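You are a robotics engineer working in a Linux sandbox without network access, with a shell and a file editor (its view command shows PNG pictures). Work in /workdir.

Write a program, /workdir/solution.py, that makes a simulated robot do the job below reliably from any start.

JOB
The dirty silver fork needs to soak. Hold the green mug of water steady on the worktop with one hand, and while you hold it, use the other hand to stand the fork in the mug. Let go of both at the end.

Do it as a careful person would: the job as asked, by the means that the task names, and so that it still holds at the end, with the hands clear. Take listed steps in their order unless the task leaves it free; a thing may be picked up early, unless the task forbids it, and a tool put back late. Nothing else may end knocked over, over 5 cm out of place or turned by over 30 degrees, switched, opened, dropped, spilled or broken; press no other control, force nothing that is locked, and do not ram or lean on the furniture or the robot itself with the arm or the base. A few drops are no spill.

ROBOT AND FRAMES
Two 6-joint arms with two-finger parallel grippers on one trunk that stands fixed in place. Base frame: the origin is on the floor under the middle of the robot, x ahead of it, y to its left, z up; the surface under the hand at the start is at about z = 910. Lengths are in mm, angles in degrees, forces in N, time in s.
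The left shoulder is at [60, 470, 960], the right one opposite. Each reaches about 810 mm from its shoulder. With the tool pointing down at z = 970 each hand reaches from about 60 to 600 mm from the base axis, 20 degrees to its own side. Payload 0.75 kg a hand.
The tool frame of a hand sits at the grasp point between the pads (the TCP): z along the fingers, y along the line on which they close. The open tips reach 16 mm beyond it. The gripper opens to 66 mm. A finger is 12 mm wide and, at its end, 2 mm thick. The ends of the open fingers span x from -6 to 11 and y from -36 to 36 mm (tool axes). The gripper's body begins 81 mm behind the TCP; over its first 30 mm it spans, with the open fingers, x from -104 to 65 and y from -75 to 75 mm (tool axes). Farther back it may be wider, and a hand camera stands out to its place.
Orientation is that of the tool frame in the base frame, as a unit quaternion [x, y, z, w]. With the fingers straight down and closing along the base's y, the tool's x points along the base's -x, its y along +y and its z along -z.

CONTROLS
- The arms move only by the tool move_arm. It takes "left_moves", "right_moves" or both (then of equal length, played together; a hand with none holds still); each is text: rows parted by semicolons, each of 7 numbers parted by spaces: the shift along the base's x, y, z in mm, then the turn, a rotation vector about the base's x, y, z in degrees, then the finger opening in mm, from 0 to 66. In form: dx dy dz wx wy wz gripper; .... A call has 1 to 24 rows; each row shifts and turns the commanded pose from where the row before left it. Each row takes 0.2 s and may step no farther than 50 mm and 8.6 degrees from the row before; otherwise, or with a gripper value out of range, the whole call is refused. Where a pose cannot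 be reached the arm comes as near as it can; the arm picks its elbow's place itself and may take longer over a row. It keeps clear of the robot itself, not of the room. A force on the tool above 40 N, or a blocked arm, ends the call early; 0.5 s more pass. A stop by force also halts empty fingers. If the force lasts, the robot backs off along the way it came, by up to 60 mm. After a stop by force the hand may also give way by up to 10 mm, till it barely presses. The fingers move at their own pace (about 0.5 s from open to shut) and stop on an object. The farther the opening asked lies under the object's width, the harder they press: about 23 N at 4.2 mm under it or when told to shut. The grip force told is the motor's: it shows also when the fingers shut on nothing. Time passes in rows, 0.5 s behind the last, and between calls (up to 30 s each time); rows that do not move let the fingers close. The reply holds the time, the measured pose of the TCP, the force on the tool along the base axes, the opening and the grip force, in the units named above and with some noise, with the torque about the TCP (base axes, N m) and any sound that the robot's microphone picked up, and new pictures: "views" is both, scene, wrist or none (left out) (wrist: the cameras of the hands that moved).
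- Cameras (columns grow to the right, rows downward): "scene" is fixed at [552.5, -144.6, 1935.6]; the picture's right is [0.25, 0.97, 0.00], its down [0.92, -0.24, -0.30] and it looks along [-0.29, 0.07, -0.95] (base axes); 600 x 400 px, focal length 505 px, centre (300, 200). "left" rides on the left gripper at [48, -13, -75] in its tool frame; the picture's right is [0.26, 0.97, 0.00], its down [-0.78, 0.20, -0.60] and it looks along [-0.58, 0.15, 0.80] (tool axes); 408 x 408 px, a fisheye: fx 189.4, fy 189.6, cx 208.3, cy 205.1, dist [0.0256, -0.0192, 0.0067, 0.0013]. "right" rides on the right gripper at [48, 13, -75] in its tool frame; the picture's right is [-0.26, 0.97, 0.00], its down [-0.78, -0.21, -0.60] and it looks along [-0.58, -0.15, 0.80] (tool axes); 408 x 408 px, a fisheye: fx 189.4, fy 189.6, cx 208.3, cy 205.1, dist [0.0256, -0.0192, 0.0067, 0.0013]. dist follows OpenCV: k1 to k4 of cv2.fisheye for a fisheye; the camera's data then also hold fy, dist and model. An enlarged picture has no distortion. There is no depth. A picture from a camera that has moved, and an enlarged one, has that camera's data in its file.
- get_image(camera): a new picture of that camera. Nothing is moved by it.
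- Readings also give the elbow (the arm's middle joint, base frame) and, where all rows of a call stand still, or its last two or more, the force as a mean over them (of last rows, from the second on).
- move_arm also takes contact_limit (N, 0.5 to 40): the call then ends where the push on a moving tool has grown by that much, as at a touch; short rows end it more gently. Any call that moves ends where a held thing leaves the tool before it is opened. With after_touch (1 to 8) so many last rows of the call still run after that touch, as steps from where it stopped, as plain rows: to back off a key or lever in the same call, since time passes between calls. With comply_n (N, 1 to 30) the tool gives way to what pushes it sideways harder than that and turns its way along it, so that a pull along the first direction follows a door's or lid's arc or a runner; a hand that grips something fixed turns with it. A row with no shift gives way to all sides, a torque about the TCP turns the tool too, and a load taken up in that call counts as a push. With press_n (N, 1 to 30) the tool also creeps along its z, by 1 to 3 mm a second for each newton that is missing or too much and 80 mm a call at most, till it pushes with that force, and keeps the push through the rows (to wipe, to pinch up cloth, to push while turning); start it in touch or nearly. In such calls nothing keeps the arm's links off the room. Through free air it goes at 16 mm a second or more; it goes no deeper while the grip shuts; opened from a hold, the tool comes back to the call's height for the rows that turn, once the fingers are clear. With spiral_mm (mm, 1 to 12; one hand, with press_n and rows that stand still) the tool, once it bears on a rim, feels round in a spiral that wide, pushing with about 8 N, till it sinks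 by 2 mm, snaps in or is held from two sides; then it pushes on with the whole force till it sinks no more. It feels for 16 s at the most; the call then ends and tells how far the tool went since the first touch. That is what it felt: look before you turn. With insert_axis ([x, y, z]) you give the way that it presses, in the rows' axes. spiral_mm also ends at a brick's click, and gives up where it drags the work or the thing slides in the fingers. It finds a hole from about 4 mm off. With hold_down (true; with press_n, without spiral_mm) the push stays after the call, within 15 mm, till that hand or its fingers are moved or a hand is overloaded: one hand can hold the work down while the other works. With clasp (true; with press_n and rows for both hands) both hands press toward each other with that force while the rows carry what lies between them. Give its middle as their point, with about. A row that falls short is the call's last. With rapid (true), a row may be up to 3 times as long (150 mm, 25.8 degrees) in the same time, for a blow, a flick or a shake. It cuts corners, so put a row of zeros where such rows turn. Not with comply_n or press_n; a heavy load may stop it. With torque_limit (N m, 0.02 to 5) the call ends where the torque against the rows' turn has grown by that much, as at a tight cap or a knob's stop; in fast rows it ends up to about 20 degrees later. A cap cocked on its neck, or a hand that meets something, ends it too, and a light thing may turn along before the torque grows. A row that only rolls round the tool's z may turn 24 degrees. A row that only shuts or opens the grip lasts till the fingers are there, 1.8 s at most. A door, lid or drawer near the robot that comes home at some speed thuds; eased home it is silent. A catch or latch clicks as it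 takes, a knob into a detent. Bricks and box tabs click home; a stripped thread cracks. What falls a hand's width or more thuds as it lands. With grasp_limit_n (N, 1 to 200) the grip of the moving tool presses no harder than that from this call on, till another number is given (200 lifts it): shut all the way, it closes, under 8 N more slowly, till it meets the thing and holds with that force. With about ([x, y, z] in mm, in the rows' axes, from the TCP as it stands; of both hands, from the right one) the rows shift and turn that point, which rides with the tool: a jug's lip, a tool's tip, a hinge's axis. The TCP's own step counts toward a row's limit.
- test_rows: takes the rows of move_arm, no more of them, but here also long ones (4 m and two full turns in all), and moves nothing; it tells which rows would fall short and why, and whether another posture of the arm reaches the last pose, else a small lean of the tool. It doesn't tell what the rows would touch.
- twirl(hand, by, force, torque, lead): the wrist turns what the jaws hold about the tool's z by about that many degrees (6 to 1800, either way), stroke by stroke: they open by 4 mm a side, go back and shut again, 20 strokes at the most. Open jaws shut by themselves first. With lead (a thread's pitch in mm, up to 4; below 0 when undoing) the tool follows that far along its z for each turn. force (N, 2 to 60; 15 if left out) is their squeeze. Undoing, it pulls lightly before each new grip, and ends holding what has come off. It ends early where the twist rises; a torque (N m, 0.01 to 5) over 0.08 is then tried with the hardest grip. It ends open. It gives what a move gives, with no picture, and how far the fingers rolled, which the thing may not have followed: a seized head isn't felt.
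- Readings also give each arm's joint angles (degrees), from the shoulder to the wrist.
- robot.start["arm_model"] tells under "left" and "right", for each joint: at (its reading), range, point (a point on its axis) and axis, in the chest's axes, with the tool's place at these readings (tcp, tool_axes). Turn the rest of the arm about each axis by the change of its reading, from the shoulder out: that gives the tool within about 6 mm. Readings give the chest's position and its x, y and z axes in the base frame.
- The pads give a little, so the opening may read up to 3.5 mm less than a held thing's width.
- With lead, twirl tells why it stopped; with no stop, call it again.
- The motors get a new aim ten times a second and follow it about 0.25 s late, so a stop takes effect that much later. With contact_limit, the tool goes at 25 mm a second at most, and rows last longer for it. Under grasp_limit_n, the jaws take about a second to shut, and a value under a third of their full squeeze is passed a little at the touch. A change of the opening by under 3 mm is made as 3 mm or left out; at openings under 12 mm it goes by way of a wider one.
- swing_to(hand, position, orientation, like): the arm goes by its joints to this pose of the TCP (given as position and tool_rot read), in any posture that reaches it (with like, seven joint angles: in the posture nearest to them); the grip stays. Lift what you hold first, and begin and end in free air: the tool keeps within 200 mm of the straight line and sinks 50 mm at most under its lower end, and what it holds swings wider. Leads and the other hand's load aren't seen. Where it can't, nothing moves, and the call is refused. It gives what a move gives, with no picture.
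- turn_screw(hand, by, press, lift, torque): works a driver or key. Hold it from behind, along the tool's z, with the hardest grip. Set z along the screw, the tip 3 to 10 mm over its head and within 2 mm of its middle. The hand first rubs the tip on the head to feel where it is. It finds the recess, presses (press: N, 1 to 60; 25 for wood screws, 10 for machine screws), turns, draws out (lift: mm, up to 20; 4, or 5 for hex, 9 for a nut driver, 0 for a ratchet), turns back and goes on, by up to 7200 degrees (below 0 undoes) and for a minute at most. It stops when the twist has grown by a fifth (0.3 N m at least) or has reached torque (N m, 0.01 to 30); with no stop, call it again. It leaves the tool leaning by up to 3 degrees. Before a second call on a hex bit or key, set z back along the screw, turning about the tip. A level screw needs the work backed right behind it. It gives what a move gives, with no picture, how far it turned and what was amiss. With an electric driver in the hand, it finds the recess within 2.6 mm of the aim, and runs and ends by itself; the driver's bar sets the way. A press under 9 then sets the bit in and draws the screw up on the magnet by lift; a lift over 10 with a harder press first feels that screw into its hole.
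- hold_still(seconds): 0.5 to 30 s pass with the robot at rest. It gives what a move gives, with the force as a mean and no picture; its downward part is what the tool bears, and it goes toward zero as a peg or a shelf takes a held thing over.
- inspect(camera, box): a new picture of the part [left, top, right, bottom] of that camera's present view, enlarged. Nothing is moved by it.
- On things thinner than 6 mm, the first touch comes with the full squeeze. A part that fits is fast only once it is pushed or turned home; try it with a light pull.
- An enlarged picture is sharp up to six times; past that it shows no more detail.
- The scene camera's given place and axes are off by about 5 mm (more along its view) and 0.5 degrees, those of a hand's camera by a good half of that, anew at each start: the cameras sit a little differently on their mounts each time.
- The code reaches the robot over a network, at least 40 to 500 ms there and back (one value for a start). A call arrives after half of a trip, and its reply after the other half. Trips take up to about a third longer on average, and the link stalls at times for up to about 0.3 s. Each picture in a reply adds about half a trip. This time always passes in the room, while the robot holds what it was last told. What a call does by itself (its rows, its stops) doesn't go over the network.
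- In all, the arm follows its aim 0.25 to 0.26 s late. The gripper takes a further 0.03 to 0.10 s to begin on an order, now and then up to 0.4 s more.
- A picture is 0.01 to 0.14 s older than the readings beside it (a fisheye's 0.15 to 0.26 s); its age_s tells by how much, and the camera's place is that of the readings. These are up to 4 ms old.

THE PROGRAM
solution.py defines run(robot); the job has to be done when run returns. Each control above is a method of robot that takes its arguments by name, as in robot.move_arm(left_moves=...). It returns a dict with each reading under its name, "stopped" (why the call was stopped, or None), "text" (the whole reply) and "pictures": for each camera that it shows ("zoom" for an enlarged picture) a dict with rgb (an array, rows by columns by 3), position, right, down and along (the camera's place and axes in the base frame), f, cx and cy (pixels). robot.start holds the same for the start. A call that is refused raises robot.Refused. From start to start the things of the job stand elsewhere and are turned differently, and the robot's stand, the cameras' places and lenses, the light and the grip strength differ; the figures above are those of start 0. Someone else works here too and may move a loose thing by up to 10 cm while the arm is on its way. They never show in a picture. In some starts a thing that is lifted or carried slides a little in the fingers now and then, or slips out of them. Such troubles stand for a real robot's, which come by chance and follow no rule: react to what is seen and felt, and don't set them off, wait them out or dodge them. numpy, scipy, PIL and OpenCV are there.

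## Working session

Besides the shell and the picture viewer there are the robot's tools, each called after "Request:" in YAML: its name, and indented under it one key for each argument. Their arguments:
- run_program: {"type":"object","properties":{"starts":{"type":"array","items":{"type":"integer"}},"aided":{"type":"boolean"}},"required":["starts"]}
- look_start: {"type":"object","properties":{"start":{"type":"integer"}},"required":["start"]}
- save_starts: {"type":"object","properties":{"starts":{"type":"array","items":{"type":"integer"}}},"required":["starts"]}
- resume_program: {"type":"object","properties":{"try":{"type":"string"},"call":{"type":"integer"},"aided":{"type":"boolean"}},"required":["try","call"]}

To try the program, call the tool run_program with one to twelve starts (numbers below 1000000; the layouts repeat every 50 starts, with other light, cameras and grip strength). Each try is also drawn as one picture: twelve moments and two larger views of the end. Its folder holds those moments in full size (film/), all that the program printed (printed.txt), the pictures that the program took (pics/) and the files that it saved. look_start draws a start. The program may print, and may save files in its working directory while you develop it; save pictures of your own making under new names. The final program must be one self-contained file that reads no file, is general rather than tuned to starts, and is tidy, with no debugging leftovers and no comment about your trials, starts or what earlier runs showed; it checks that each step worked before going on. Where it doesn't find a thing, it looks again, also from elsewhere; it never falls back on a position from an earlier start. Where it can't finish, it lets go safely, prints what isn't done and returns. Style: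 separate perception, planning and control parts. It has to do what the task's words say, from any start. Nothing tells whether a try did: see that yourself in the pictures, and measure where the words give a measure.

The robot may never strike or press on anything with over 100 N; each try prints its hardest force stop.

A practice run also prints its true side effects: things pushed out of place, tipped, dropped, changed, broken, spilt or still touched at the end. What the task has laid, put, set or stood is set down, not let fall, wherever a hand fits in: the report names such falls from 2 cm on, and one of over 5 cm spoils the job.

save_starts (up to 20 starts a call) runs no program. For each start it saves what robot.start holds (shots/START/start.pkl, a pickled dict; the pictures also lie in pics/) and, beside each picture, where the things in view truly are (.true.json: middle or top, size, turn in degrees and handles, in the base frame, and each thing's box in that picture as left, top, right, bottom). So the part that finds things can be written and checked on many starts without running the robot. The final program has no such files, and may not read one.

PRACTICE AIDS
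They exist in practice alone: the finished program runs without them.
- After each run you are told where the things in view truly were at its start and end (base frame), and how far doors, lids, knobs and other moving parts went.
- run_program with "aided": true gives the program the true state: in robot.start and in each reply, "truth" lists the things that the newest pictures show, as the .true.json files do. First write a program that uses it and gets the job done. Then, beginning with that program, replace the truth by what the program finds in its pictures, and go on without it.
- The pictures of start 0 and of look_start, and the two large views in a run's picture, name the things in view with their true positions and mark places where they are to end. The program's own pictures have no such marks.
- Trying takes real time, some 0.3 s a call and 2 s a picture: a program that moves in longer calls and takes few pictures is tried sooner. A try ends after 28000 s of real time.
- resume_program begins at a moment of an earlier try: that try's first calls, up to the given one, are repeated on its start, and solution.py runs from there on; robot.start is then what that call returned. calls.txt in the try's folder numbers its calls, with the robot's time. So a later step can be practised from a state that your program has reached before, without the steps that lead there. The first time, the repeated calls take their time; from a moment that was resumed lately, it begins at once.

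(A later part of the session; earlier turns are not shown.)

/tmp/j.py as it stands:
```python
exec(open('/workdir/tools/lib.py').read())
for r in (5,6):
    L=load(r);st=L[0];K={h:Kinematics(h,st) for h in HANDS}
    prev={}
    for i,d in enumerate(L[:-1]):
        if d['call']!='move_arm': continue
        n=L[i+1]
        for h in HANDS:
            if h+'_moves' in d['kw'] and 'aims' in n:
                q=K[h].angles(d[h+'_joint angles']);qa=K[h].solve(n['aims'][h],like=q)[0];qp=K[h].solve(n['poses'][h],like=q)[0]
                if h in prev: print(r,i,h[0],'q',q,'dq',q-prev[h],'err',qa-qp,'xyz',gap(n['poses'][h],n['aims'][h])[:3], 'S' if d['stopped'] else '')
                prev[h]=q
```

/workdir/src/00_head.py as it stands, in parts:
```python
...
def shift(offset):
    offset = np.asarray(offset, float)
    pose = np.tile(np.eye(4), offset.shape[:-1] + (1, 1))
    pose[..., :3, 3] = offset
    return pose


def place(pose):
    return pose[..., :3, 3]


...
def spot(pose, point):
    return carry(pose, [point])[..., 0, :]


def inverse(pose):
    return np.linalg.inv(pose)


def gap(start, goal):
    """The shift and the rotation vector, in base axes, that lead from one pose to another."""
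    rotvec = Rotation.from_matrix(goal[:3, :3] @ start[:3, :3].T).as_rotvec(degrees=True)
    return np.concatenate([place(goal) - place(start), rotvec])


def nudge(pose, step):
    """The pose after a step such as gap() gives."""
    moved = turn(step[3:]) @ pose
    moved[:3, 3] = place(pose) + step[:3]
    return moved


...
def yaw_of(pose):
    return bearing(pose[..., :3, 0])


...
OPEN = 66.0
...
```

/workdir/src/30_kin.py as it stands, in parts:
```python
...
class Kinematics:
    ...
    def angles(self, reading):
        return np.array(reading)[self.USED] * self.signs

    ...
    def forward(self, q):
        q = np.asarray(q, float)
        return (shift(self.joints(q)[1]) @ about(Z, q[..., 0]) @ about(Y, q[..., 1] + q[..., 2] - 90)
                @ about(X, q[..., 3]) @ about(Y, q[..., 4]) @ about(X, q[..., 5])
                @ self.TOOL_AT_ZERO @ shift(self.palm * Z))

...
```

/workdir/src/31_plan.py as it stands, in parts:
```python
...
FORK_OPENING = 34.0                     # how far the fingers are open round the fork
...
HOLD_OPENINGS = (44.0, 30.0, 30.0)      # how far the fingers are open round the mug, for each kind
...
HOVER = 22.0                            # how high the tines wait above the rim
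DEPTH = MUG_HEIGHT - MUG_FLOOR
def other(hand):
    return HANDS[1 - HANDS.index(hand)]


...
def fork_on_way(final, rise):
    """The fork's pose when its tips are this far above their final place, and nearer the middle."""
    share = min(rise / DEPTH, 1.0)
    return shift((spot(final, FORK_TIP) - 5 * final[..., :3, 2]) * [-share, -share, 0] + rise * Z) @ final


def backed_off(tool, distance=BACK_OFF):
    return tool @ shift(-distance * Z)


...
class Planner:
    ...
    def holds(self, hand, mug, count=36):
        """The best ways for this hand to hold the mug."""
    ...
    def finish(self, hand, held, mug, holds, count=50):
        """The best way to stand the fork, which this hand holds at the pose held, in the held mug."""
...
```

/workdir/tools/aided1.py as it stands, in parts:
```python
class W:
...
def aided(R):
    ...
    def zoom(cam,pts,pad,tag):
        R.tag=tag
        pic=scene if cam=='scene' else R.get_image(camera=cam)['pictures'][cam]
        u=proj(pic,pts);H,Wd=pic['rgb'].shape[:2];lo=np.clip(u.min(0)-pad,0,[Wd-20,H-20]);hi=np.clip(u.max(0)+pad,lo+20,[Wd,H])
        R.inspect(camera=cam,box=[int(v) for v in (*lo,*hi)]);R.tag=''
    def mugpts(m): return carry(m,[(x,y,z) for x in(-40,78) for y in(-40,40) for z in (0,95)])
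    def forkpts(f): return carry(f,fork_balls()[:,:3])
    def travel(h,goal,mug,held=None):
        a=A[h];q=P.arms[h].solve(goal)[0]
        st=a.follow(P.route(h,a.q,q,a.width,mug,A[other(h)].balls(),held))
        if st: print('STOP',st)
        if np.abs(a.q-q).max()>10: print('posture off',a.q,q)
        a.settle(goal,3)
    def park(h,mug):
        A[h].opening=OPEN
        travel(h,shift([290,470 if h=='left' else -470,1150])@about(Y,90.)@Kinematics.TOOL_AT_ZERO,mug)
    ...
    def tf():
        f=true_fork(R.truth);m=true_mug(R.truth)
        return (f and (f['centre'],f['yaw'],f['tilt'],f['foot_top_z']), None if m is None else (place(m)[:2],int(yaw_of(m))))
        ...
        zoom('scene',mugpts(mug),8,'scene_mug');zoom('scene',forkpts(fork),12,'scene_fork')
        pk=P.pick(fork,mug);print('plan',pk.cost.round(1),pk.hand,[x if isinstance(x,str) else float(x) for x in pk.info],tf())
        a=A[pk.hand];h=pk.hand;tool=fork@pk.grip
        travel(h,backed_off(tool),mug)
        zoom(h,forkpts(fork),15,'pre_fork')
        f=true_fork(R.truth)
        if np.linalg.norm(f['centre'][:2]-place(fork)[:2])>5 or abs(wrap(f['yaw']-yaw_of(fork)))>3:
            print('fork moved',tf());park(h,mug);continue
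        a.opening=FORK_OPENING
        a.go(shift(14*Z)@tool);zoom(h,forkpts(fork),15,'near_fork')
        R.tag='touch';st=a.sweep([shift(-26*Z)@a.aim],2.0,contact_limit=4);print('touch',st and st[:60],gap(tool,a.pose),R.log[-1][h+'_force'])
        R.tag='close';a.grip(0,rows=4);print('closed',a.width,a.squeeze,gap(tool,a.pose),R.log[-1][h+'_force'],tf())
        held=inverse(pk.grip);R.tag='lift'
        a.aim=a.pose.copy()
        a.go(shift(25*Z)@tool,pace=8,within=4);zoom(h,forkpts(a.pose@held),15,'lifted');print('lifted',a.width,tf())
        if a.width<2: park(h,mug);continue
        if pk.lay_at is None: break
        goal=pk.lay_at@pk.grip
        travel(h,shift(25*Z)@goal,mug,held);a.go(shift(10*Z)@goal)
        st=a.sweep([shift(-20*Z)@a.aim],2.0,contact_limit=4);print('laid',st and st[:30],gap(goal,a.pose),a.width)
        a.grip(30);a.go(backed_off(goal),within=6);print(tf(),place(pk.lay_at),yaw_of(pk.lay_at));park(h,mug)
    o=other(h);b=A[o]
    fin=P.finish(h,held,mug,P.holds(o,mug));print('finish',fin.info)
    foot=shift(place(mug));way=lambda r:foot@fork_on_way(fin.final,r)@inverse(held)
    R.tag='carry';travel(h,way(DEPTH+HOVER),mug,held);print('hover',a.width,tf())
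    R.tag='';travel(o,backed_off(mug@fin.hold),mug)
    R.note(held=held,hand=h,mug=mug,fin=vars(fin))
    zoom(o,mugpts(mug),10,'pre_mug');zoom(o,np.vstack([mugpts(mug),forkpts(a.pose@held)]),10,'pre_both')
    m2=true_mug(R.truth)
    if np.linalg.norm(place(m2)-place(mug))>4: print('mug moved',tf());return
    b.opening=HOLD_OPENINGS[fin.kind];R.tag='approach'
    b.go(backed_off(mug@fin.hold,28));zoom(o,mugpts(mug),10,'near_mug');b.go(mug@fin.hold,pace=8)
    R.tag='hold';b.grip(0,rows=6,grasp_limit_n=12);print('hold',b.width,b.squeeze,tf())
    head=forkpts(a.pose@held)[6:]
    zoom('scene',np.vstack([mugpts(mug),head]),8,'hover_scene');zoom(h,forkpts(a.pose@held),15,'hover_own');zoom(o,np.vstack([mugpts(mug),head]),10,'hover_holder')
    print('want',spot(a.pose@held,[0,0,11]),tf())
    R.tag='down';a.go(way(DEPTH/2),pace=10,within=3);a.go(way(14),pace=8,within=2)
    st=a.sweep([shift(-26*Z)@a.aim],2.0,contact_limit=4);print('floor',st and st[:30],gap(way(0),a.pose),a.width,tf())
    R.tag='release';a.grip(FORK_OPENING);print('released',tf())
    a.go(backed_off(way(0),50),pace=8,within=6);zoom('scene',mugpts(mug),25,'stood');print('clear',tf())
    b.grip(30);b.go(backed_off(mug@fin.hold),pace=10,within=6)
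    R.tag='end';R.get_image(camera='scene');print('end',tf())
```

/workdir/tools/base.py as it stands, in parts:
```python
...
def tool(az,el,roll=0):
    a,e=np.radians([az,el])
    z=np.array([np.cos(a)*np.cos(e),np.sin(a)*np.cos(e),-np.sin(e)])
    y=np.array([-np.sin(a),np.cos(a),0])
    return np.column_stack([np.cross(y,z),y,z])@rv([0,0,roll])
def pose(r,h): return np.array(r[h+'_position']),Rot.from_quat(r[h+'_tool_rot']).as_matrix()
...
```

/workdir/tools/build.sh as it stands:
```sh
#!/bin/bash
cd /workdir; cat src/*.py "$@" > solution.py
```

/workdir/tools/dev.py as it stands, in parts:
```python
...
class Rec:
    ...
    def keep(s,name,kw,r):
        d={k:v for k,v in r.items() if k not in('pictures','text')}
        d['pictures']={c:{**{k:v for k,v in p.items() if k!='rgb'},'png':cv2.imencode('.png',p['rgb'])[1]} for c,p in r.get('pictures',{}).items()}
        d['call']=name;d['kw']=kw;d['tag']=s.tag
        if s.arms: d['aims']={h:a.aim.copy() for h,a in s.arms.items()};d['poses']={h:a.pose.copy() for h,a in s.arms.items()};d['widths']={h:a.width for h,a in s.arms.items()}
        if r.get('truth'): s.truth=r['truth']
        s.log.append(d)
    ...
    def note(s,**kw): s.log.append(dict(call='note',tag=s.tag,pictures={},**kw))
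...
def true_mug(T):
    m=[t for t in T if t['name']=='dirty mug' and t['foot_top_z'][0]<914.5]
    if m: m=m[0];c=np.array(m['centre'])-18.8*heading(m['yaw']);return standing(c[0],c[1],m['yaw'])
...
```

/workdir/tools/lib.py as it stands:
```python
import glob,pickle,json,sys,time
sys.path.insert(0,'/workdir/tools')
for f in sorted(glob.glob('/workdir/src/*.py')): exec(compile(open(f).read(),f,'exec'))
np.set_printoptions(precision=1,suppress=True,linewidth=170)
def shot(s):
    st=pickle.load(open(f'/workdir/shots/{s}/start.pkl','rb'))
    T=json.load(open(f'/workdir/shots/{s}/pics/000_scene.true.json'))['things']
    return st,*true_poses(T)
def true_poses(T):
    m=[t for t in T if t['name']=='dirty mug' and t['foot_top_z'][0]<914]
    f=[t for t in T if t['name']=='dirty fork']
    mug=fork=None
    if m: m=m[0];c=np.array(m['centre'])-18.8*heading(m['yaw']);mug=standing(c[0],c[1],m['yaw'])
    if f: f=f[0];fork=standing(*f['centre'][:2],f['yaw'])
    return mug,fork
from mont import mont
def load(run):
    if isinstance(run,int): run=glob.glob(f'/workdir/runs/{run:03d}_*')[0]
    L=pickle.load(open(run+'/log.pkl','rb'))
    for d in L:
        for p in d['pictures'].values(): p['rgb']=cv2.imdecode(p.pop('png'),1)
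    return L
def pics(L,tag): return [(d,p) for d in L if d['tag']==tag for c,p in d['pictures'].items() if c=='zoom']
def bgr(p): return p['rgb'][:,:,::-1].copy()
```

```bash
cd /workdir && ls runs/*/log.pkl; sed -i 's/for r in (5,6)/for r in (6,)/' /tmp/j.py; python3 /tmp/j.py | cut -c1-200 | head -70
```

```text
runs/006_start3/log.pkl
runs/007_start3/log.pkl
6 2 l q [ -0.6 -21.4  94.2   0.5 107.5  -0.2] dq [-0.5 -0.5  0.1 -0.1  0.  -0.1] err [ 0.5 -1.3  0.8 -0.9 -0.4  0.3] xyz [-4.3 -0.9  1.2] 
6 4 r q [ -0.9 -21.6  94.2   0.7 107.6  -0.8] dq [ 0.2 -1.1  1.4 -0.2 -0.9  0.1] err [ 1.9 -1.3  1.9 -1.4 -1.2  1.7] xyz [-3.7  2.8 -4. ] 
6 8 r q [ 34.3 -16.2 109.   -6.6  72.4 -88.3] dq [ 35.2   5.4  14.8  -7.3 -35.2 -87.5] err [ 0.8  0.2  1.7 -1.  -2.9  0.7] xyz [ 2.5  3.5 -8.6] 
6 9 r q [  62.6  -12.4  121.9  -14.4   43.9 -152.6] dq [ 28.3   3.8  12.9  -7.8 -28.5 -64.3] err [-0.3  0.6  1.5  0.4 -3.4 -0.8] xyz [ 0.8  3.3 -8.4] 
6 10 r q [  62.8  -11.9  123.1  -14.6   41.1 -152.6] dq [ 0.2  0.5  1.2 -0.2 -2.8  0. ] err [-0.7  0.7  1.4  0.9 -3.4 -1.4] xyz [ 1.8  2.4 -8.6] 
6 13 r q [ 27.5 -15.7 106.6  -5.4  79.6 -70.4] dq [-35.3  -3.8 -16.5   9.2  38.5  82.2] err [ 0.9 -1.6  0.9 -1.3 -2.1  1.5] xyz [1.3 1.  5.6] 
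6 14 r q [ -1.2 -20.7  93.9   0.9 108.2  -1.3] dq [-28.7  -5.  -12.7   6.3  28.6  69.1] err [ 1.2 -1.1  0.6 -0.9 -0.8  1.3] xyz [-2.2  1.9  1.4] 
6 15 r q [ -1.  -21.6  93.9   0.7 108.   -0.7] dq [ 0.2 -0.9  0.  -0.2 -0.2  0.6] err [ 2.1 -1.3  1.3 -1.6 -1.4  1.8] xyz [-1.8  3.2 -1.2] 
6 19 r q [ 47.2 -21.7 130.5   1.2  41.   -0.6] dq [ 48.2  -0.1  36.6   0.5 -67.    0.1] err [ 1.   1.7  0.3 -2.3 -1.7  2.4] xyz [ 2.4  3.9 -9. ] 
6 20 r q [ 47.8 -20.2 130.8  -0.2  39.5   0.6] dq [ 0.6  1.5  0.3 -1.4 -1.5  1.2] err [ 1.1  1.8  0.1 -2.7 -1.5  3. ] xyz [ 2.6  4.3 -8.3] 
6 23 r q [ 47.3 -11.7 130.9   1.3  31.1  -0.8] dq [-0.5  8.5  0.1  1.5 -8.4 -1.4] err [ 0.6  1.9 -0.7 -2.2 -1.4  2.3] xyz [ 5.2  5.7 -5.3] 
6 24 r q [ 47.6 -10.  130.4   0.2  30.2   0.2] dq [ 0.3  1.7 -0.5 -1.1 -0.9  1. ] err [ 0.9  1.9 -0.8 -3.1 -1.7  3.4] xyz [ 5.4  7.  -4.3] 
6 25 r q [ 47.8  -9.7 130.3  -0.6  29.6   1. ] dq [ 0.2  0.3 -0.1 -0.8 -0.6  0.8] err [ 1.   1.8 -0.8 -3.4 -1.6  4.1] xyz [ 5.   7.3 -3.7] 
6 28 r q [ 47.8  -9.1 130.2  -0.6  29.    1.1] dq [ 0.   0.6 -0.1  0.  -0.6  0.1] err [0. 0. 0. 0. 0. 0.] xyz [0. 0. 0.] S
6 29 r q [ 47.8  -9.1 130.1  -0.5  29.    1. ] dq [ 0.   0.  -0.1  0.1  0.  -0.1] err [0. 0. 0. 0. 0. 0.] xyz [0. 0. 0.] 
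6 30 r q [ 47.8  -9.7 129.3  -0.5  31.7   1.1] dq [ 0.  -0.6 -0.8  0.   2.7  0.1] err [ 0.3 -1.2 -0.4 -0.6  0.3  0.8] xyz [0.5 1.6 9.4] 
6 31 r q [ 48.3 -10.7 128.9  -1.6  32.3   2.3] dq [ 0.5 -1.  -0.4 -1.1  0.6  1.2] err [-0.1 -1.2 -0.3  0.1 -0.  -0.1] xyz [1.3 1.3 9.6] 
6 34 r q [  1.  -20.5  93.9  -0.2 107.4   0.8] dq [-47.3  -9.8 -35.    1.4  75.1  -1.5] err [-1.1 -1.3  0.6  0.2 -0.1 -0.9] xyz [-5.4 -3.6  2.5] 
6 35 r q [  0.3 -21.7  93.9  -0.2 107.5   0.2] dq [-0.7 -1.2  0.   0.   0.1 -0.6] err [-1.3 -1.3  1.1  0.5 -0.2 -1.1] xyz [-5.9 -3.8 -0.6] 
6 36 r q [ -0.2 -21.8  94.1   0.1 107.5  -0.2] dq [-0.5 -0.1  0.2  0.3  0.  -0.4] err [-1.  -1.3  1.5  0.3 -0.4 -0.9] xyz [-5.9 -3.  -2.4] 
6 40 r q [ 47.9 -20.4 129.9  -0.9  39.6   1.7] dq [ 48.1   1.4  35.8  -1.  -67.9   1.9] err [ 0.2  0.4  0.9  0.1 -0.3 -0.2] xyz [-3.3 -1.4 -7.5] 
6 41 r q [ 48.4 -20.2 130.9  -1.2  39.    1.9] dq [ 0.5  0.2  1.  -0.3 -0.6  0.2] err [-0.1  0.6  0.5  0.3  0.2 -0.3] xyz [-2.1 -1.8 -7. ] 
6 44 r q [ 48.2 -10.5 130.6  -0.9  30.    1.8] dq [-0.2  9.7 -0.3  0.3 -9.  -0.1] err [-0.1  0.8 -0.4 -0.3 -0.3  0.2] xyz [ 2.8  1.7 -1.6] 
6 45 r q [ 48.1  -9.8 130.2  -1.8  29.7   2.3] dq [-0.1  0.7 -0.4 -0.9 -0.3  0.5] err [-0.2  0.6 -0.4  0.6 -0.2 -0.6] xyz [ 1.9  1.9 -1.1] 
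6 48 r q [ 48.1  -9.2 130.1  -1.8  28.7   2.3] dq [ 0.   0.6 -0.1  0.  -1.   0. ] err [0. 0. 0. 0. 0. 0.] xyz [0. 0. 0.] S
6 49 r q [ 48.   -9.2 130.   -1.   29.2   1.8] dq [-0.1  0.  -0.1  0.8  0.5 -0.5] err [0. 0. 0. 0. 0. 0.] xyz [0. 0. 0.] 
6 50 r q [ 48.   -9.7 129.2  -1.5  31.8   2. ] dq [ 0.  -0.5 -0.8 -0.5  2.6  0.2] err [ 0.1 -1.2 -0.2  0.5  0.1 -0.2] xyz [-0.1  1.7  9.2] 
6 51 r q [ 48.1 -10.5 128.9  -1.3  32.2   2.1] dq [ 0.1 -0.8 -0.3  0.2  0.4  0.1] err [-0.  -1.4 -0.2  0.8 -0.1 -0.7] xyz [ 0.1  2.2 10.7] 
6 54 r q [  1.1 -20.6  94.3  -0.5 107.3   0.6] dq [-47.  -10.1 -34.6   0.8  75.1  -1.5] err [-1.1 -1.3  0.3  0.5  0.1 -0.6] xyz [-5.1 -2.9  3.7] 
6 55 r q [ -0.2 -21.4  94.2   0.  107.5   0. ] dq [-1.3 -0.8 -0.1  0.5  0.2 -0.6] err [-0.8 -1.6  0.7  0.4 -0.2 -0.7] xyz [-6.  -1.8  3.1] 
6 59 r q [ 48.3 -20.4 129.5  -1.6  40.2   2.5] dq [ 48.5   1.   35.3  -1.6 -67.3   2.5] err [ 0.   0.4  1.2  0.5 -0.8 -0.6] xyz [-2.9 -1.5 -8.5] 
6 60 r q [ 48.4 -20.3 131.1  -1.5  38.8   2.2] dq [ 0.1  0.1  1.6  0.1 -1.4 -0.3] err [-0.2  0.7  0.6  0.9 -0.1 -0.8] xyz [-2.1 -1.  -7.5] 
6 63 r q [ 48.1 -10.3 130.4  -1.1  30.2   1.7] dq [-0.3 10.  -0.7  0.4 -8.6 -0.5] err [-0.   0.4 -0.2 -0.1 -0.6  0.2] xyz [ 1.9  1.8 -0.6] 
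6 64 r q [ 48.2  -9.7 130.1  -2.3  29.7   3.2] dq [ 0.1  0.6 -0.3 -1.2 -0.5  1.5] err [-0.2  0.3 -0.1  1.1 -0.5 -1.1] xyz [ 0.8  1.9 -0.6] 
6 67 r q [ 48.2  -9.2 130.   -2.2  29.3   3.1] dq [ 0.   0.5 -0.1  0.1 -0.4 -0.1] err [0. 0. 0. 0. 0. 0.] xyz [0. 0. 0.] S
6 68 r q [ 48.2  -9.2 130.   -2.2  29.2   3.1] dq [ 0.   0.   0.   0.  -0.1  0. ] err [0. 0. 0. 0. 0. 0.] xyz [0. 0. 0.] 
6 69 r q [ 48.2  -9.7 129.2  -1.4  31.7   2. ] dq [ 0.  -0.5 -0.8  0.8  2.5 -1.1] err [-0.2 -1.2 -0.2  0.6  0.3 -0.5] xyz [0.6 0.5 9. ] 
6 70 r q [ 48.1 -10.7 128.9  -0.6  32.2   1.5] dq [-0.1 -1.  -0.3  0.8  0.5 -0.5] err [-0.3 -1.2 -0.2  0.4  0.  -0.4] xyz [1.8 0.  9.1] 
6 73 r q [  0.7 -20.2  93.5   0.1 107.4   0.5] dq [-47.4  -9.5 -35.4   0.7  75.2  -1. ] err [-0.7 -1.7  1.1 -0.1 -0.1 -0.5] xyz [-7.3 -3.3  1.5] 
6 74 r q [ -0.1 -21.7  93.5   0.1 107.7   0.3] dq [-0.8 -1.5  0.   0.   0.3 -0.2] err [-0.5 -1.6  1.9 -0.2 -0.4 -0.7] xyz [-7.5 -2.7 -3. ] 
6 75 r q [ -0.1 -22.   94.5   0.1 107.4   0. ] dq [ 0.  -0.3  1.   0.  -0.3 -0.3] err [-0.4 -1.4  1.8 -0.3 -0.4 -0.7] xyz [-6.6 -2.5 -3.6] 
6 76 r q [ 38.4  12.6  69.4 -43.5  61.8 -68.5] dq [ 38.5  34.6 -25.1 -43.6 -45.6 -68.5] err [ 0.5 -1.2  2.4 -2.8 -1.5  2.4] xyz [-2.6 -1.2  2.7] 
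6 77 r q [  61.5   32.7   54.4  -66.    35.  -112.1] dq [ 23.1  20.1 -15.  -22.5 -26.8 -43.6] err [ 0.2 -1.9  4.2 -7.6 -2.2  7.8] xyz [-4.8 -2.1  4.5] 
6 78 r q [  61.6   32.7   57.6  -73.    32.6 -105.2] dq [ 0.1  0.   3.2 -7.  -2.4  6.9] err [ 0.3 -3.3  4.1 -7.6 -1.1  8. ] xyz [-8.1 -7.7 19.7] 
6 79 r q [  61.6   32.1   58.   -74.    32.6 -103.9] dq [ 0.  -0.6  0.4 -1.   0.   1.3] err [ 0.3 -4.2  4.2 -6.7 -0.8  7.1] xyz [-10.  -11.3  27.6] 
6 80 l q [-15.6  14.8  87.2 -44.5  63.8  78.9] dq [-15.   36.2  -7.  -45.  -43.7  79.1] err [-0.1  0.2 -0.7 -0.7  0.2  0.8] xyz [ 1.5 -3.1  4.7] 
6 87 l q [-18.7  17.9  86.7 -45.5  59.1  79.7] dq [-3.1  3.1 -0.5 -1.  -4.7  0.8] err [-0.1  0.4 -0.3 -0.5  0.3  0.4] xyz [-0.2 -2.2 -1.1] 
6 88 l q [-18.8  18.6  86.7 -46.   59.1  79.7] dq [-0.1  0.7  0.  -0.5  0.   0. ] err [-0.1  0.1 -0.4 -0.5  0.5  0.7] xyz [-0.4 -2.   2.5] 
6 89 l q [-18.8  18.7  86.7 -46.   59.3  80.3] dq [0.  0.1 0.  0.  0.2 0.6] err [-0.  -0.3 -0.4 -0.5  0.4  0.4] xyz [-0.3 -1.8  6.6] 
6 90 l q [-18.8  18.7  86.6 -46.   59.5  80.1] dq [ 0.   0.  -0.1  0.   0.2 -0.2] err [ 0.  -0.7 -0.4 -0.6  0.2  0.6] xyz [ 0.  -1.4 10. ] 
6 91 l q [-18.8  18.7  86.5 -46.   59.5  80. ] dq [ 0.   0.  -0.1  0.   0.  -0.1] err [ 0.  -1.1 -0.3 -0.7 -0.   0.7] xyz [ 0.3 -1.5 13.3] 
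6 92 l q [-18.9  18.7  86.5 -46.2  59.2  80.3] dq [-0.1  0.   0.  -0.2 -0.3  0.3] err [ 0.  -1.5 -0.3 -0.4  0.   0.4] xyz [-0.5 -0.7 15.8] 
6 95 l q [-21.   21.2  86.5 -46.3  55.8  80.2] dq [-2.1  2.5  0.  -0.1 -3.4 -0.1] err [ 0.   0.  -0.5 -0.5  0.4  0.2] xyz [ 0.8 -1.5  3.6] 
6 96 l q [-21.   21.2  86.3 -46.7  55.8  80.2] dq [ 0.   0.  -0.2 -0.4  0.   0. ] err [ 0.1 -0.  -0.8 -0.5  0.7  0.3] xyz [ 0.7 -1.7  5.5] 
6 97 l q [-21.   21.2  86.  -46.7  56.   80. ] dq [ 0.   0.  -0.3  0.   0.2 -0.2] err [ 0.  -0.  -0.8 -0.6  0.9  0.6] xyz [ 0.1 -2.1  6.1] 
6 98 l q [-21.1  21.3  85.6 -46.8  56.5  80.5] dq [-0.1  0.1 -0.4 -0.1  0.5  0.5] err [ 0.1 -0.1 -0.4 -0.4  0.2  0. ] xyz [ 1.3 -0.3  4.2] 
6 104 r q [ 61.4  34.5  63.5 -84.3  31.4 -90.9] dq [ -0.2   2.4   5.5 -10.3  -1.2  13. ] err [-0.  -1.1  3.3 -6.6 -0.4  6.9] xyz [-2.6 -3.7 -2.5] 
6 105 r q [ 61.4  34.5  66.  -88.8  30.8 -86.1] dq [ 0.   0.   2.5 -4.5 -0.6  4.8] err [ 0.  -1.9  3.5 -7.7  0.2  8. ] xyz [-3.5 -6.4  7.5] 
6 106 r q [ 61.3  34.5  66.7 -90.5  30.7 -84.4] dq [-0.1  0.   0.7 -1.7 -0.1  1.7] err [ 0.1 -2.7  3.4 -7.9  0.7  8. ] xyz [-4.7 -8.2 18.5] 
6 107 r q [ 61.3  34.4  67.  -91.3  31.1 -83.4] dq [ 0.  -0.1  0.3 -0.8  0.4  1. ] err [ 0.1 -3.5  3.1 -7.1  0.4  7. ] xyz [-6.5 -8.7 29.5] 
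6 108 r q [ 61.1  36.5  66.2 -90.4  30.9 -83.7] dq [-0.2  2.1 -0.8  0.9 -0.2 -0.3] err [-0.  -0.9  2.6 -7.8  0.2  8.1] xyz [-1.7 -2.9  3.4] 
6 109 r q [ 60.9  36.5  67.8 -97.2  30.6 -76.6] dq [-0.2  0.   1.6 -6.8 -0.3  7.1] err [ 0.1 -1.5  3.  -7.4  1.1  7.7] xyz [-3.7 -5.1  7.3] 
6 110 r q [ 60.9  36.5  68.5 -98.3  31.1 -75.5] dq [ 0.   0.   0.7 -1.1  0.5  1.1] err [ 0.3 -2.2  3.2 -7.2  1.   7.5] xyz [-6.1 -5.4 14. ] 
6 111 r q [ 61.   36.5  69.1 -98.7  31.  -75.2] dq [ 0.1  0.   0.6 -0.4 -0.1  0.3] err [ 0.4 -2.9  2.8 -6.4  1.1  6.8] xyz [-7.3 -5.7 24.2] 
6 112 r q [ 61.2  36.3  69.1 -97.8  31.  -75.8] dq [ 0.2 -0.2  0.   0.9  0.  -0.6] err [ 0.3 -3.4  2.4 -6.6  1.2  6.8] xyz [-6.4 -6.9 33.4] 
6 113 r q [ 61.2  36.3  69.1 -99.1  31.1 -74.3] dq [ 0.   0.   0.  -1.3  0.1  1.5] err [0. 0. 0. 0. 0. 0.] xyz [0. 0. 0.] S
6 114 r q [ 61.2  36.3  69.1 -98.   31.  -75.4] dq [ 0.   0.   0.   1.1 -0.1 -1.1] err [ 0.  -0.  -0.1 -0.8  0.1  0.8] xyz [0.  0.4 2. ] 
6 115 r q [  63.8   29.5   82.6 -105.4   34.7  -65.8] dq [ 2.6 -6.8 13.5 -7.4  3.7  9.6] err [ 0.2 -1.3  0.4 -0.8  0.6  0.9] xyz [-2.7 -2.1 13.6] 
6 116 r q [  63.9   28.4   82.9 -106.1   35.   -64.9] dq [ 0.1 -1.1  0.3 -0.7  0.3  0.9] err [ 0.3 -1.3  0.5 -0.8  0.8  0.8] xyz [-3.4 -2.2 13. ] 
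6 118 l q [-21.2  21.3  85.6 -46.8  56.3  80.5] dq [-0.1  0.   0.   0.  -0.2  0. ] err [ 0.2 -0.1 -0.5 -0.3  0.5  0.1] xyz [1.1 0.3 4.3] 
```

```bash
cd /workdir && cat > src/40_control.py <<'E'
# ======================================================================================
# Control
# ======================================================================================

class Arm:
    """Moves one arm. Its joints are soft, so every move starts from where the tool was read."""

    ROWS = 24

    def __init__(self, robot, kinematics):
        self.robot, self.kinematics, self.hand = robot, kinematics, kinematics.hand
        self.opening = OPEN
        self.read(robot.start)

    def read(self, reply):
        self.pose = shift(reply[self.hand + "_position"])
        self.pose[:3, :3] = Rotation.from_quat(reply[self.hand + "_tool_rot"]).as_matrix()
        self.q = self.kinematics.angles(reply[self.hand + "_joint angles"])
        self.width = reply[self.hand + "_width"]
        self.squeeze = reply[self.hand + "_finger_force"]

    def balls(self, held=None):
        return self.kinematics.balls(self.q, self.width, held)

    def play(self, steps, **options):
        """Command these steps, one a row. Returns why the arm was stopped, or None."""
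        for first in range(0, len(steps), self.ROWS):
            rows = ";".join(" ".join(f"{v:.3f}" for v in (*step, self.opening))
                            for step in steps[first:first + self.ROWS])
            reply = self.robot.move_arm(**{self.hand + "_moves": rows}, **options)
            self.read(reply)
            if reply["stopped"]:
                return reply["stopped"]
        return None

    def sweep(self, poses, pace, **options):
        """Pass through the poses at about pace mm a row, easing in and out."""
        poses = [self.pose] + list(poses)
        legs = np.array([gap(a, b) for a, b in zip(poses, poses[1:])])
        lengths = np.maximum(np.linalg.norm(legs[:, :3], axis=1) / pace,
                             np.linalg.norm(legs[:, 3:], axis=1) / min(pace / 3.5, 5.5)) + 1e-6
        marks = np.concatenate([[0], np.cumsum(lengths)])
        rows = int(np.ceil(marks[-1])) + (2 if marks[-1] > 3 else 0)
        speeds = np.minimum(np.minimum(np.arange(rows) + 0.7, rows - 0.3 - np.arange(rows)) / 2, 1)
        aims = [self.pose]
        for mark in np.cumsum(speeds) / speeds.sum() * marks[-1]:
            k = min(np.searchsorted(marks, mark, "right") - 1, len(legs) - 1)
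            aims.append(nudge(poses[k], legs[k] * (mark - marks[k]) / lengths[k]))
        return self.play([gap(a, b) for a, b in zip(aims, aims[1:])], **options)

    def follow(self, path, pace=28.0):
        """Go along a path of joint angles."""
        return self.sweep(self.kinematics.forward(path[1:]), pace)

    def go(self, goal, pace=15.0, within=2.0):
        """Go straight to the goal and take up what the soft joints leave."""
        return self.sweep([goal], pace) or self.settle(goal, within)

    def settle(self, goal, within=2.0, tries=7):
        """Push on toward the goal, harder while the joints stick, but never far beyond the tool."""
        gain, lead = 0.85, np.zeros(3)
        for _ in range(tries):
            before, error = self.pose, gap(self.pose, goal)
            distance = np.linalg.norm(error[:3])
            if max(distance, np.linalg.norm(error[3:])) < within or np.linalg.norm(lead) > 32:
                break
            stopped = self.sweep([nudge(self.pose, gain * error)], 15.0)
            if stopped:
                return stopped
            moved = gap(before, self.pose)[:3]
            lead += gain * error[:3] - moved
            gain = 1.6 if moved @ error[:3] < 0.25 * distance ** 2 and distance < 8 else 0.85
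        return None

    def rest(self, rows=8):
        """Creep straight down while nothing bears the tool. Returns how far it sank."""
        before = place(self.pose)[2]
        self.play(np.zeros((rows, 6)), press_n=3, insert_axis=[0, 0, -1])
        return before - place(self.pose)[2]

    def touch_down(self, floor):
        """Creep down till the tool, or what it holds, rests on something. False if it passes the floor."""
        while self.rest() > 0.8:
            if place(self.pose)[2] < floor:
                return False
        return True

    def grip(self, opening, rows=3, **options):
        self.opening = opening
        return self.play(np.zeros((rows, 6)), **options)


E
python3 - <<'E'
import re
s=open('/workdir/tools/dev.py').read()
s=s.replace("d['aims']={h:a.aim.copy() for h,a in s.arms.items()};","")
open('/workdir/tools/dev.py','w').write(s)
s=open('/workdir/tools/aided1.py').read()
a=s.index("        a.opening=FORK_OPENING");
s=s[:a]+'''        a.opening=FORK_OPENING
        a.go(shift(30*Z)@tool,within=5);a.go(shift(14*Z)@tool);zoom(h,forkpts(fork),15,'near_fork')
        R.tag='touch';ok=a.touch_down(place(tool)[2]-15);print('touch',ok,gap(tool,a.pose),R.log[-1][h+'_force'])
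        R.tag='close';a.grip(0,rows=4,press_n=3,insert_axis=[0,0,-1]);print('closed',a.width,a.squeeze,gap(tool,a.pose),R.log[-1][h+'_force'],tf())
        held=inverse(pk.grip);R.tag='lift'
        a.go(shift(30*Z)@tool,pace=8,within=5);zoom(h,forkpts(a.pose@held),15,'lifted');print('lifted',a.width,tf())
        if a.width<2: park(h,mug);continue
        if pk.lay_at is None: break
        goal=pk.lay_at@pk.grip
        travel(h,shift(45*Z)@goal,mug,held);a.go(shift(14*Z)@goal,within=3)
        R.tag='lay';ok=a.touch_down(place(goal)[2]-15);print('laid',ok,gap(goal,a.pose),a.width,tf())
        a.grip(30);a.go(backed_off(goal),within=6);print(tf(),place(pk.lay_at),yaw_of(pk.lay_at));park(h,mug)
    else: print('no pick');return
    o=other(h);b=A[o]
    fin=P.finish(h,held,mug,P.holds(o,mug));print('finish',fin.info)
    foot=shift(place(mug));way=lambda r:foot@fork_on_way(fin.final,r)@inverse(held)
    R.tag='carry';travel(h,way(DEPTH+HOVER+20),mug,held);a.go(way(DEPTH+HOVER),within=4);print('hover',a.width,tf())
    for attempt in range(3):
        R.tag='';b.opening=OPEN;travel(o,backed_off(mug@fin.hold),mug)
        R.note(held=held,hand=h,mug=mug,fin=vars(fin))
        zoom(o,mugpts(mug),10,'pre_mug');zoom(o,np.vstack([mugpts(mug),forkpts(a.pose@held)]),10,'pre_both')
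        m2=true_mug(R.truth)
        if m2 is None or np.linalg.norm(place(m2)-place(mug))<4: break
        print('mug moved',tf());mug=m2;foot=shift(place(mug))
        fin=P.finish(h,held,mug,P.holds(o,mug));print('finish',fin and fin.info)
        if fin is None: return
        park(o,mug);travel(h,way(DEPTH+HOVER+20),mug,held);a.go(way(DEPTH+HOVER),within=4)
    b.opening=HOLD_OPENINGS[fin.kind];R.tag='approach'
    b.go(backed_off(mug@fin.hold,28));zoom(o,mugpts(mug),10,'near_mug');b.go(mug@fin.hold,pace=8)
    R.tag='hold';b.grip(0,rows=6,grasp_limit_n=12);print('hold',b.width,b.squeeze,tf())
    head=forkpts(a.pose@held)[6:]
    zoom('scene',np.vstack([mugpts(mug),head]),8,'hover_scene');zoom(h,forkpts(a.pose@held),15,'hover_own');zoom(o,np.vstack([mugpts(mug),head]),10,'hover_holder')
    print('want',spot(a.pose@held,[0,0,11]),tf())
    R.tag='down';a.go(way(DEPTH/2),pace=10,within=3);a.go(way(16),pace=8,within=3)
    R.tag='floor';ok=a.touch_down(place(way(0))[2]-20);print('floor',ok,gap(way(0),a.pose),a.width,R.log[-1][h+'_force'],tf())
    zoom(h,np.vstack([mugpts(mug),forkpts(a.pose@held)]),10,'in_own')
    R.tag='release';a.grip(FORK_OPENING);print('released',tf())
    a.go(backed_off(a.pose,50),pace=8,within=6);zoom('scene',mugpts(mug),25,'stood');zoom(h,mugpts(mug),40,'stood_own');zoom(o,mugpts(mug),40,'stood_holder');print('clear',tf())
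    b.grip(30);b.go(backed_off(mug@fin.hold),pace=10,within=6);zoom(o,mugpts(mug),40,'end_holder')
    R.tag='end';R.get_image(camera='scene');print('end',tf())
'''
open('/workdir/tools/aided1.py','w').write(s)
E
tools/build.sh tools/dev.py tools/aided1.py; python3 -c "import solution"
```

```text
(no output)
```

Request:
run_program:
  starts: [0,1,3]
  aided: true

```text
start 0: the program ran to its end; ended at 116 s after 78 calls; force stops 0; side effects: mug coffee tipped; spilled 118 ml or g; mug coffee was pushed out of place; something was spilt; picture: runs/008_start0/film.png
truly, at the start (base frame, mm): dirty mug middle [410.0, 220.0, 957.0], turned -43.0 degrees; dirty fork middle [447.0, -51.0, 921.0], turned -40.0 degrees; dirty spoon middle [400.0, -283.0, 919.0], turned -90.0 degrees; dirty mug middle [590.0, 362.0, 963.0], turned -90.0 degrees; round trivet middle [588.0, 376.0, 913.0], turned -90.0 degrees; dishwasher program dial middle [290.0, 179.0, 777.0], turned to 0.0 degrees (shut 0.0, open 240.0); cereal bowl middle [635.0, -575.0, 944.0], turned -90.0 degrees; sink stopper middle [335.0, 621.0, 918.0], turned -105.0 degrees; top drawer middle [512.0, -462.0, 779.0], slid to 0.0 (shut 0.0, open 475.0); cucumber end middle [651.0, -575.0, 924.0], turned -90.0 degrees; dirty tumbler middle [590.0, -715.0, 956.0], turned -90.0 degrees
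truly, at the end (base frame, mm): dirty mug middle [370.0, 227.0, 941.0], turned 4.0 degrees; dirty fork middle [423.0, 184.0, 921.0], turned -141.0 degrees; mug coffee top [351.0, 267.0, 948.0], turned 4.0 degrees; dirty mug middle [590.0, 362.0, 963.0], turned -90.0 degrees; round trivet middle [588.0, 376.0, 913.0], turned -90.0 degrees; sink stopper middle [335.0, 621.0, 918.0], turned -105.0 degrees; disposer button middle [780.0, 325.0, 923.0], slid to -0.0 (shut 0.0, open 6.0); dish rack middle [820.0, -10.0, 973.0], turned -90.0 degrees
truly, parts that move: dishwasher program dial turns from 0 (shut) to 240 (open) degrees: 0 at the start, 0 to 0 on the way, 0 at the end; top drawer slides from 0 (shut) to 475 (open) mm: 0 at the start, 0 to 0 on the way, 0 at the end; disposer button slides from 0 (shut) to 6 (open) mm: -0 at the start, -0 to -0 on the way, -0 at the end
plan 2.4 left [-40.0, 60.0, 180.0, 0.0, 'T', 75.0, 0.0, 16.0, 50.0, 2.3, 0.0] (([447.0, -51.0, 921.0], -40.0, 0, [910.0, 932.0]), (array([396.3, 232.8]), -43))
touch True [ 1.3  0.   1.2 -0.3 -0.2 -0. ] [2.3, -3.2, 10.0]
closed 8.4 22.5 [ 0.3 -2.6  0.9 -0.7 -0.6  0.1] [2.8, -6.6, 9.1] (([449.0, -51.0, 921.0], -39.0, 0, [910.0, 932.0]), (array([396.3, 232.8]), -43))
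lifted 8.6 (([450.0, -49.0, 947.0], -39.0, 1, [934.0, 959.0]), (array([396.3, 232.8]), -43))
finish ('T', 75, 0, 16, 50, 2.3, 0.0)
hover 8.6 (([400.0, 266.0, 1117.0], -115.0, 109, [1021.0, 1214.0]), (array([396.3, 232.8]), -43))
hold 0.0 15.7 (([401.0, 265.0, 1115.0], -112.0, 111, [1019.0, 1210.0]), (array([405. , 223.6]), -42))
want [ 403.5  263.9 1121.9] (([401.0, 265.0, 1115.0], -112.0, 111, [1020.0, 1210.0]), (array([405. , 223.6]), -42))
floor True [  0.1   1.6 -12.6  -0.2  -0.3   0.3] 8.4 [1.8, 1.6, 8.8] (([390.0, 229.0, 1026.0], -107.0, 169, [996.0, 1056.0]), (array([406.8, 221.3]), -40))
released (([406.0, 220.0, 1020.0], -103.0, 149, [971.0, 1069.0]), (array([406.8, 221.3]), -40))
clear (([457.0, 196.0, 996.0], -148.0, 169, [981.0, 1012.0]), (array([409. , 221.6]), -42))
end (([423.0, 184.0, 921.0], -141.0, 0, [910.0, 932.0]), (array([351.2, 225.7]), 4))

start 1: the program ran to its end; ended at 307 s after 192 calls; force stops 0; side effects: none; picture: runs/008_start1/film.png
truly, at the start (base frame, mm): dirty mug middle [368.0, 121.0, 957.0], turned -170.0 degrees; dirty fork middle [506.0, -28.0, 921.0], turned -141.0 degrees; mug coffee top [386.0, 124.0, 917.0], turned -170.0 degrees; dirty spoon middle [350.0, -298.0, 919.0], turned -90.0 degrees; dirty mug middle [540.0, 362.0, 963.0], turned -90.0 degrees; dishwasher program dial middle [240.0, 179.0, 777.0], turned to 0.0 degrees (shut 0.0, open 240.0); round trivet middle [538.0, 376.0, 913.0], turned -90.0 degrees
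truly, at the end (base frame, mm): dirty mug middle [370.0, 115.0, 957.0], turned -165.0 degrees; dirty fork middle [385.0, 92.0, 996.0], turned 85.0 degrees; mug coffee top [387.0, 120.0, 917.0], turned -165.0 degrees; dishwasher program dial middle [240.0, 179.0, 777.0], turned to 0.0 degrees (shut 0.0, open 240.0); dishwasher power button middle [249.0, 237.0, 771.0], slid to -0.0 (shut 0.0, open 2.0); dirty spoon middle [350.0, -298.0, 919.0], turned -90.0 degrees; dirty mug middle [540.0, 362.0, 963.0], turned -90.0 degrees; dish rack middle [770.0, -10.0, 973.0], turned -90.0 degrees; round trivet middle [538.0, 376.0, 913.0], turned -90.0 degrees
truly, parts that move: dishwasher program dial turns from 0 (shut) to 240 (open) degrees: 0 at the start, 0 to 0 on the way, 0 at the end; top drawer slides from 0 (shut) to 475 (open) mm: 0 at the start, 0 to 0 on the way, 0 at the end; disposer button slides from 0 (shut) to 6 (open) mm: -0 at the start, -0 to -0 on the way, -0 at the end; second drawer slides from 0 (shut) to 475 (open) mm: 0 at the start, 0 to 0 on the way, 0 at the end; dishwasher power button slides from 0 (shut) to 2 (open) mm: -0 at the start, -0 to -0 on the way, -0 at the end
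]), (array([386.5, 124.3]), -170))
lifted 6.1 (([512.0, -43.0, 947.0], -158.0, 1, [934.0, 960.0]), (array([386.5, 124.3]), -170))
STOP stopped in row 6 (right hand): the held thing left the tool; the commanded pose is now the measured one
posture off [ 49.3  27.   67.3 -21.6  66.4  58.2] [ 53.2  19.8  85.1 -30.6  78.7 100.3]
laid True [ 3.2  2.8  4.7  0.3 -0.7  0.2] 0.0 (([515.0, -75.0, 921.0], 179.0, 0, [910.0, 932.0]), (array([386.5, 124.3]), -170))
(([515.0, -75.0, 921.0], 179.0, 0, [910.0, 932.0]), (array([386.5, 124.3]), -170)) [ 410. -180.  910.] 140.0
plan 2.1 right ['lay', 0.0, 120.0, 0.0, 180.0, 0.1, 1.8] (([515.0, -75.0, 921.0], 179.0, 0, [910.0, 932.0]), (array([386.5, 124.3]), -170))
touch True [ 0.7 -0.5  1.9 -0.2 -0.5 -0. ] [0.9, 3.8, 11.7]
closed 5.7 31.8 [ 1.9 -0.5  1.5  0.1 -0.6  0.2] [-5.4, -4.2, 6.0] (([516.0, -71.0, 921.0], -180.0, 1, [910.0, 932.0]), (array([386.5, 124.3]), -170))
lifted 5.7 (([515.0, -70.0, 946.0], -180.0, 0, [935.0, 957.0]), (array([386.5, 124.3]), -170))
laid True [ 1.4 -1.7  5.2  0.1 -0.3 -0.1] 5.7 (([439.0, -181.0, 922.0], 121.0, 1, [909.0, 934.0]), (array([386.5, 124.3]), -170))
(([439.0, -181.0, 921.0], 121.0, 0, [910.0, 932.0]), (array([386.5, 124.3]), -170)) [ 440. -180.  910.] 119.99999999999999
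plan 0.1 right [-40.0, 60.0, 180.0, 0.0, 'H', 270.0, 0.0, 16.0, 41.0, 0.0, 0.1] (([439.0, -181.0, 921.0], 121.0, 0, [910.0, 932.0]), (array([386.5, 124.3]), -170))
touch True [-1.   0.2 -2.2  0.6 -0.4 -0.2] [0.1, -0.4, 9.0]
closed 8.4 31.7 [-0.6 -0.  -2.7  0.6 -0.5 -0. ] [-1.4, -1.4, 8.1] (([441.0, -179.0, 921.0], 120.0, 1, [910.0, 932.0]), (array([386.5, 124.3]), -170))
lifted 8.4 (([443.0, -177.0, 952.0], 119.0, 2, [941.0, 964.0]), (array([386.5, 124.3]), -170))
finish ('H', 270, 0, 16, 41, 0.0, 0.1)
hover 8.4 (([390.0, 86.0, 1127.0], 88.0, 110, [1032.0, 1223.0]), (array([386.5, 124.3]), -170))
hold 14.8 9.7 (([388.0, 85.0, 1130.0], 86.0, 110, [1034.0, 1225.0]), (array([385.9, 121.8]), -162))
want [ 385.4   92.1 1124. ] (([388.0, 85.0, 1130.0], 86.0, 110, [1035.0, 1225.0]), (array([386. , 120.5]), -163))
floor True [-0.  -2.7  2.6  0.7 -0.3 -0. ] 8.4 [3.2, 3.4, 7.9] (([393.0, 93.0, 1014.0], 87.0, 108, [918.0, 1110.0]), (array([387.2, 118.9]), -165))
released (([383.0, 90.0, 996.0], 83.0, 133, [918.0, 1075.0]), (array([387.1, 120.2]), -164))
clear (([384.0, 90.0, 996.0], 84.0, 134, [918.0, 1075.0]), (array([387.2, 118.9]), -165))
end (([385.0, 92.0, 996.0], 85.0, 132, [917.0, 1076.0]), (array([388.2, 119.9]), -165))

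start 3: the program ran to its end; ended at 99 s after 71 calls; force stops 0; side effects: none; picture: runs/008_start3/film.png
truly, at the start (base frame, mm): dirty mug middle [514.0, 119.0, 957.0], turned 100.0 degrees; dirty fork middle [317.0, -101.0, 921.0], turned 44.0 degrees; mug coffee top [517.0, 101.0, 917.0], turned 100.0 degrees; sink stopper middle [285.0, 621.0, 918.0], turned -105.0 degrees; dirty spoon middle [350.0, -436.0, 919.0], turned -90.0 degrees
truly, at the end (base frame, mm): dirty mug middle [515.0, 119.0, 957.0], turned 98.0 degrees; dirty fork middle [316.0, -101.0, 921.0], turned 49.0 degrees; mug coffee top [518.0, 101.0, 917.0], turned 98.0 degrees; dirty mug middle [540.0, 362.0, 963.0], turned -90.0 degrees; round trivet middle [538.0, 376.0, 913.0], turned -90.0 degrees; disposer button middle [730.0, 325.0, 923.0], slid to -0.0 (shut 0.0, open 6.0); dish rack middle [770.0, -10.0, 973.0], turned -90.0 degrees; washing-up liquid middle [885.0, 265.0, 1014.0], turned -78.0 degrees; lid middle [885.0, 265.0, 1111.0], turned -78.0 degrees; soap dish middle [762.0, 542.0, 920.0], turned -90.0 degrees
truly, parts that move: top drawer slides from 0 (shut) to 475 (open) mm: 0 at the start, 0 to 0 on the way, 0 at the end; dishwasher program dial turns from 0 (shut) to 240 (open) degrees: 0 at the start, 0 to 0 on the way, 0 at the end; wall cupboard light button slides from 0 (shut) to 2 (open) mm: -0 at the start, -0 to -0 on the way, -0 at the end; disposer button slides from 0 (shut) to 6 (open) mm: -0 at the start, -0 to -0 on the way, -0 at the end
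plan 0.1 right [-40.0, 60.0, 180.0, 0.0, 'H', 210.0, 0.0, 16.0, 50.0, 0.0, 0.1] (([317.0, -101.0, 921.0], 44.0, 0, [910.0, 932.0]), (array([517.3, 100.5]), 100))
touch True [ 0.6  0.9 -2.   0.2 -0.7 -0.3] [-0.6, -0.2, 12.9]
closed 8.3 28.7 [ 0.8  2.  -2.1  0.4 -0.9 -0.1] [-1.5, -1.6, 5.3] (([315.0, -98.0, 921.0], 43.0, 0, [910.0, 932.0]), (array([517.3, 100.5]), 100))
lifted 8.3 (([314.0, -101.0, 951.0], 44.0, 1, [938.0, 963.0]), (array([517.3, 100.5]), 100))
finish ('H', 210, 0, 16, 50, 0.0, 0.1)
STOP stopped in row 4 (right hand): the held thing left the tool; the commanded pose is now the measured one
posture off [  60.8   -3.5  114.3  -19.4   35.8 -135.7] [ 61.7  31.1  54.1 -67.6  34.2  68.6]
hover 0.0 (([316.0, -101.0, 921.0], 49.0, 0, [910.0, 932.0]), (array([517.3, 100.5]), 100))
hold 14.7 12.1 (([316.0, -101.0, 921.0], 49.0, 0, [910.0, 932.0]), (array([517.6, 100.4]), 98))
want [ 490.2   85.6 1123.4] (([316.0, -101.0, 921.0], 49.0, 0, [910.0, 932.0]), (array([517.6, 100.4]), 98))
floor False [ -2.   -0.8 -29.9  -0.    0.1   0.3] 0.0 [1.7, 3.9, 6.1] (([316.0, -101.0, 921.0], 49.0, 0, [910.0, 932.0]), (array([517.6, 100.4]), 98))
released (([316.0, -101.0, 921.0], 49.0, 0, [910.0, 932.0]), (array([517.6, 100.4]), 98))
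clear (([316.0, -101.0, 921.0], 49.0, 0, [910.0, 932.0]), (array([517.6, 100.4]), 98))
end (([316.0, -101.0, 921.0], 49.0, 0, [910.0, 932.0]), (array([517.6, 100.4]), 98))
```

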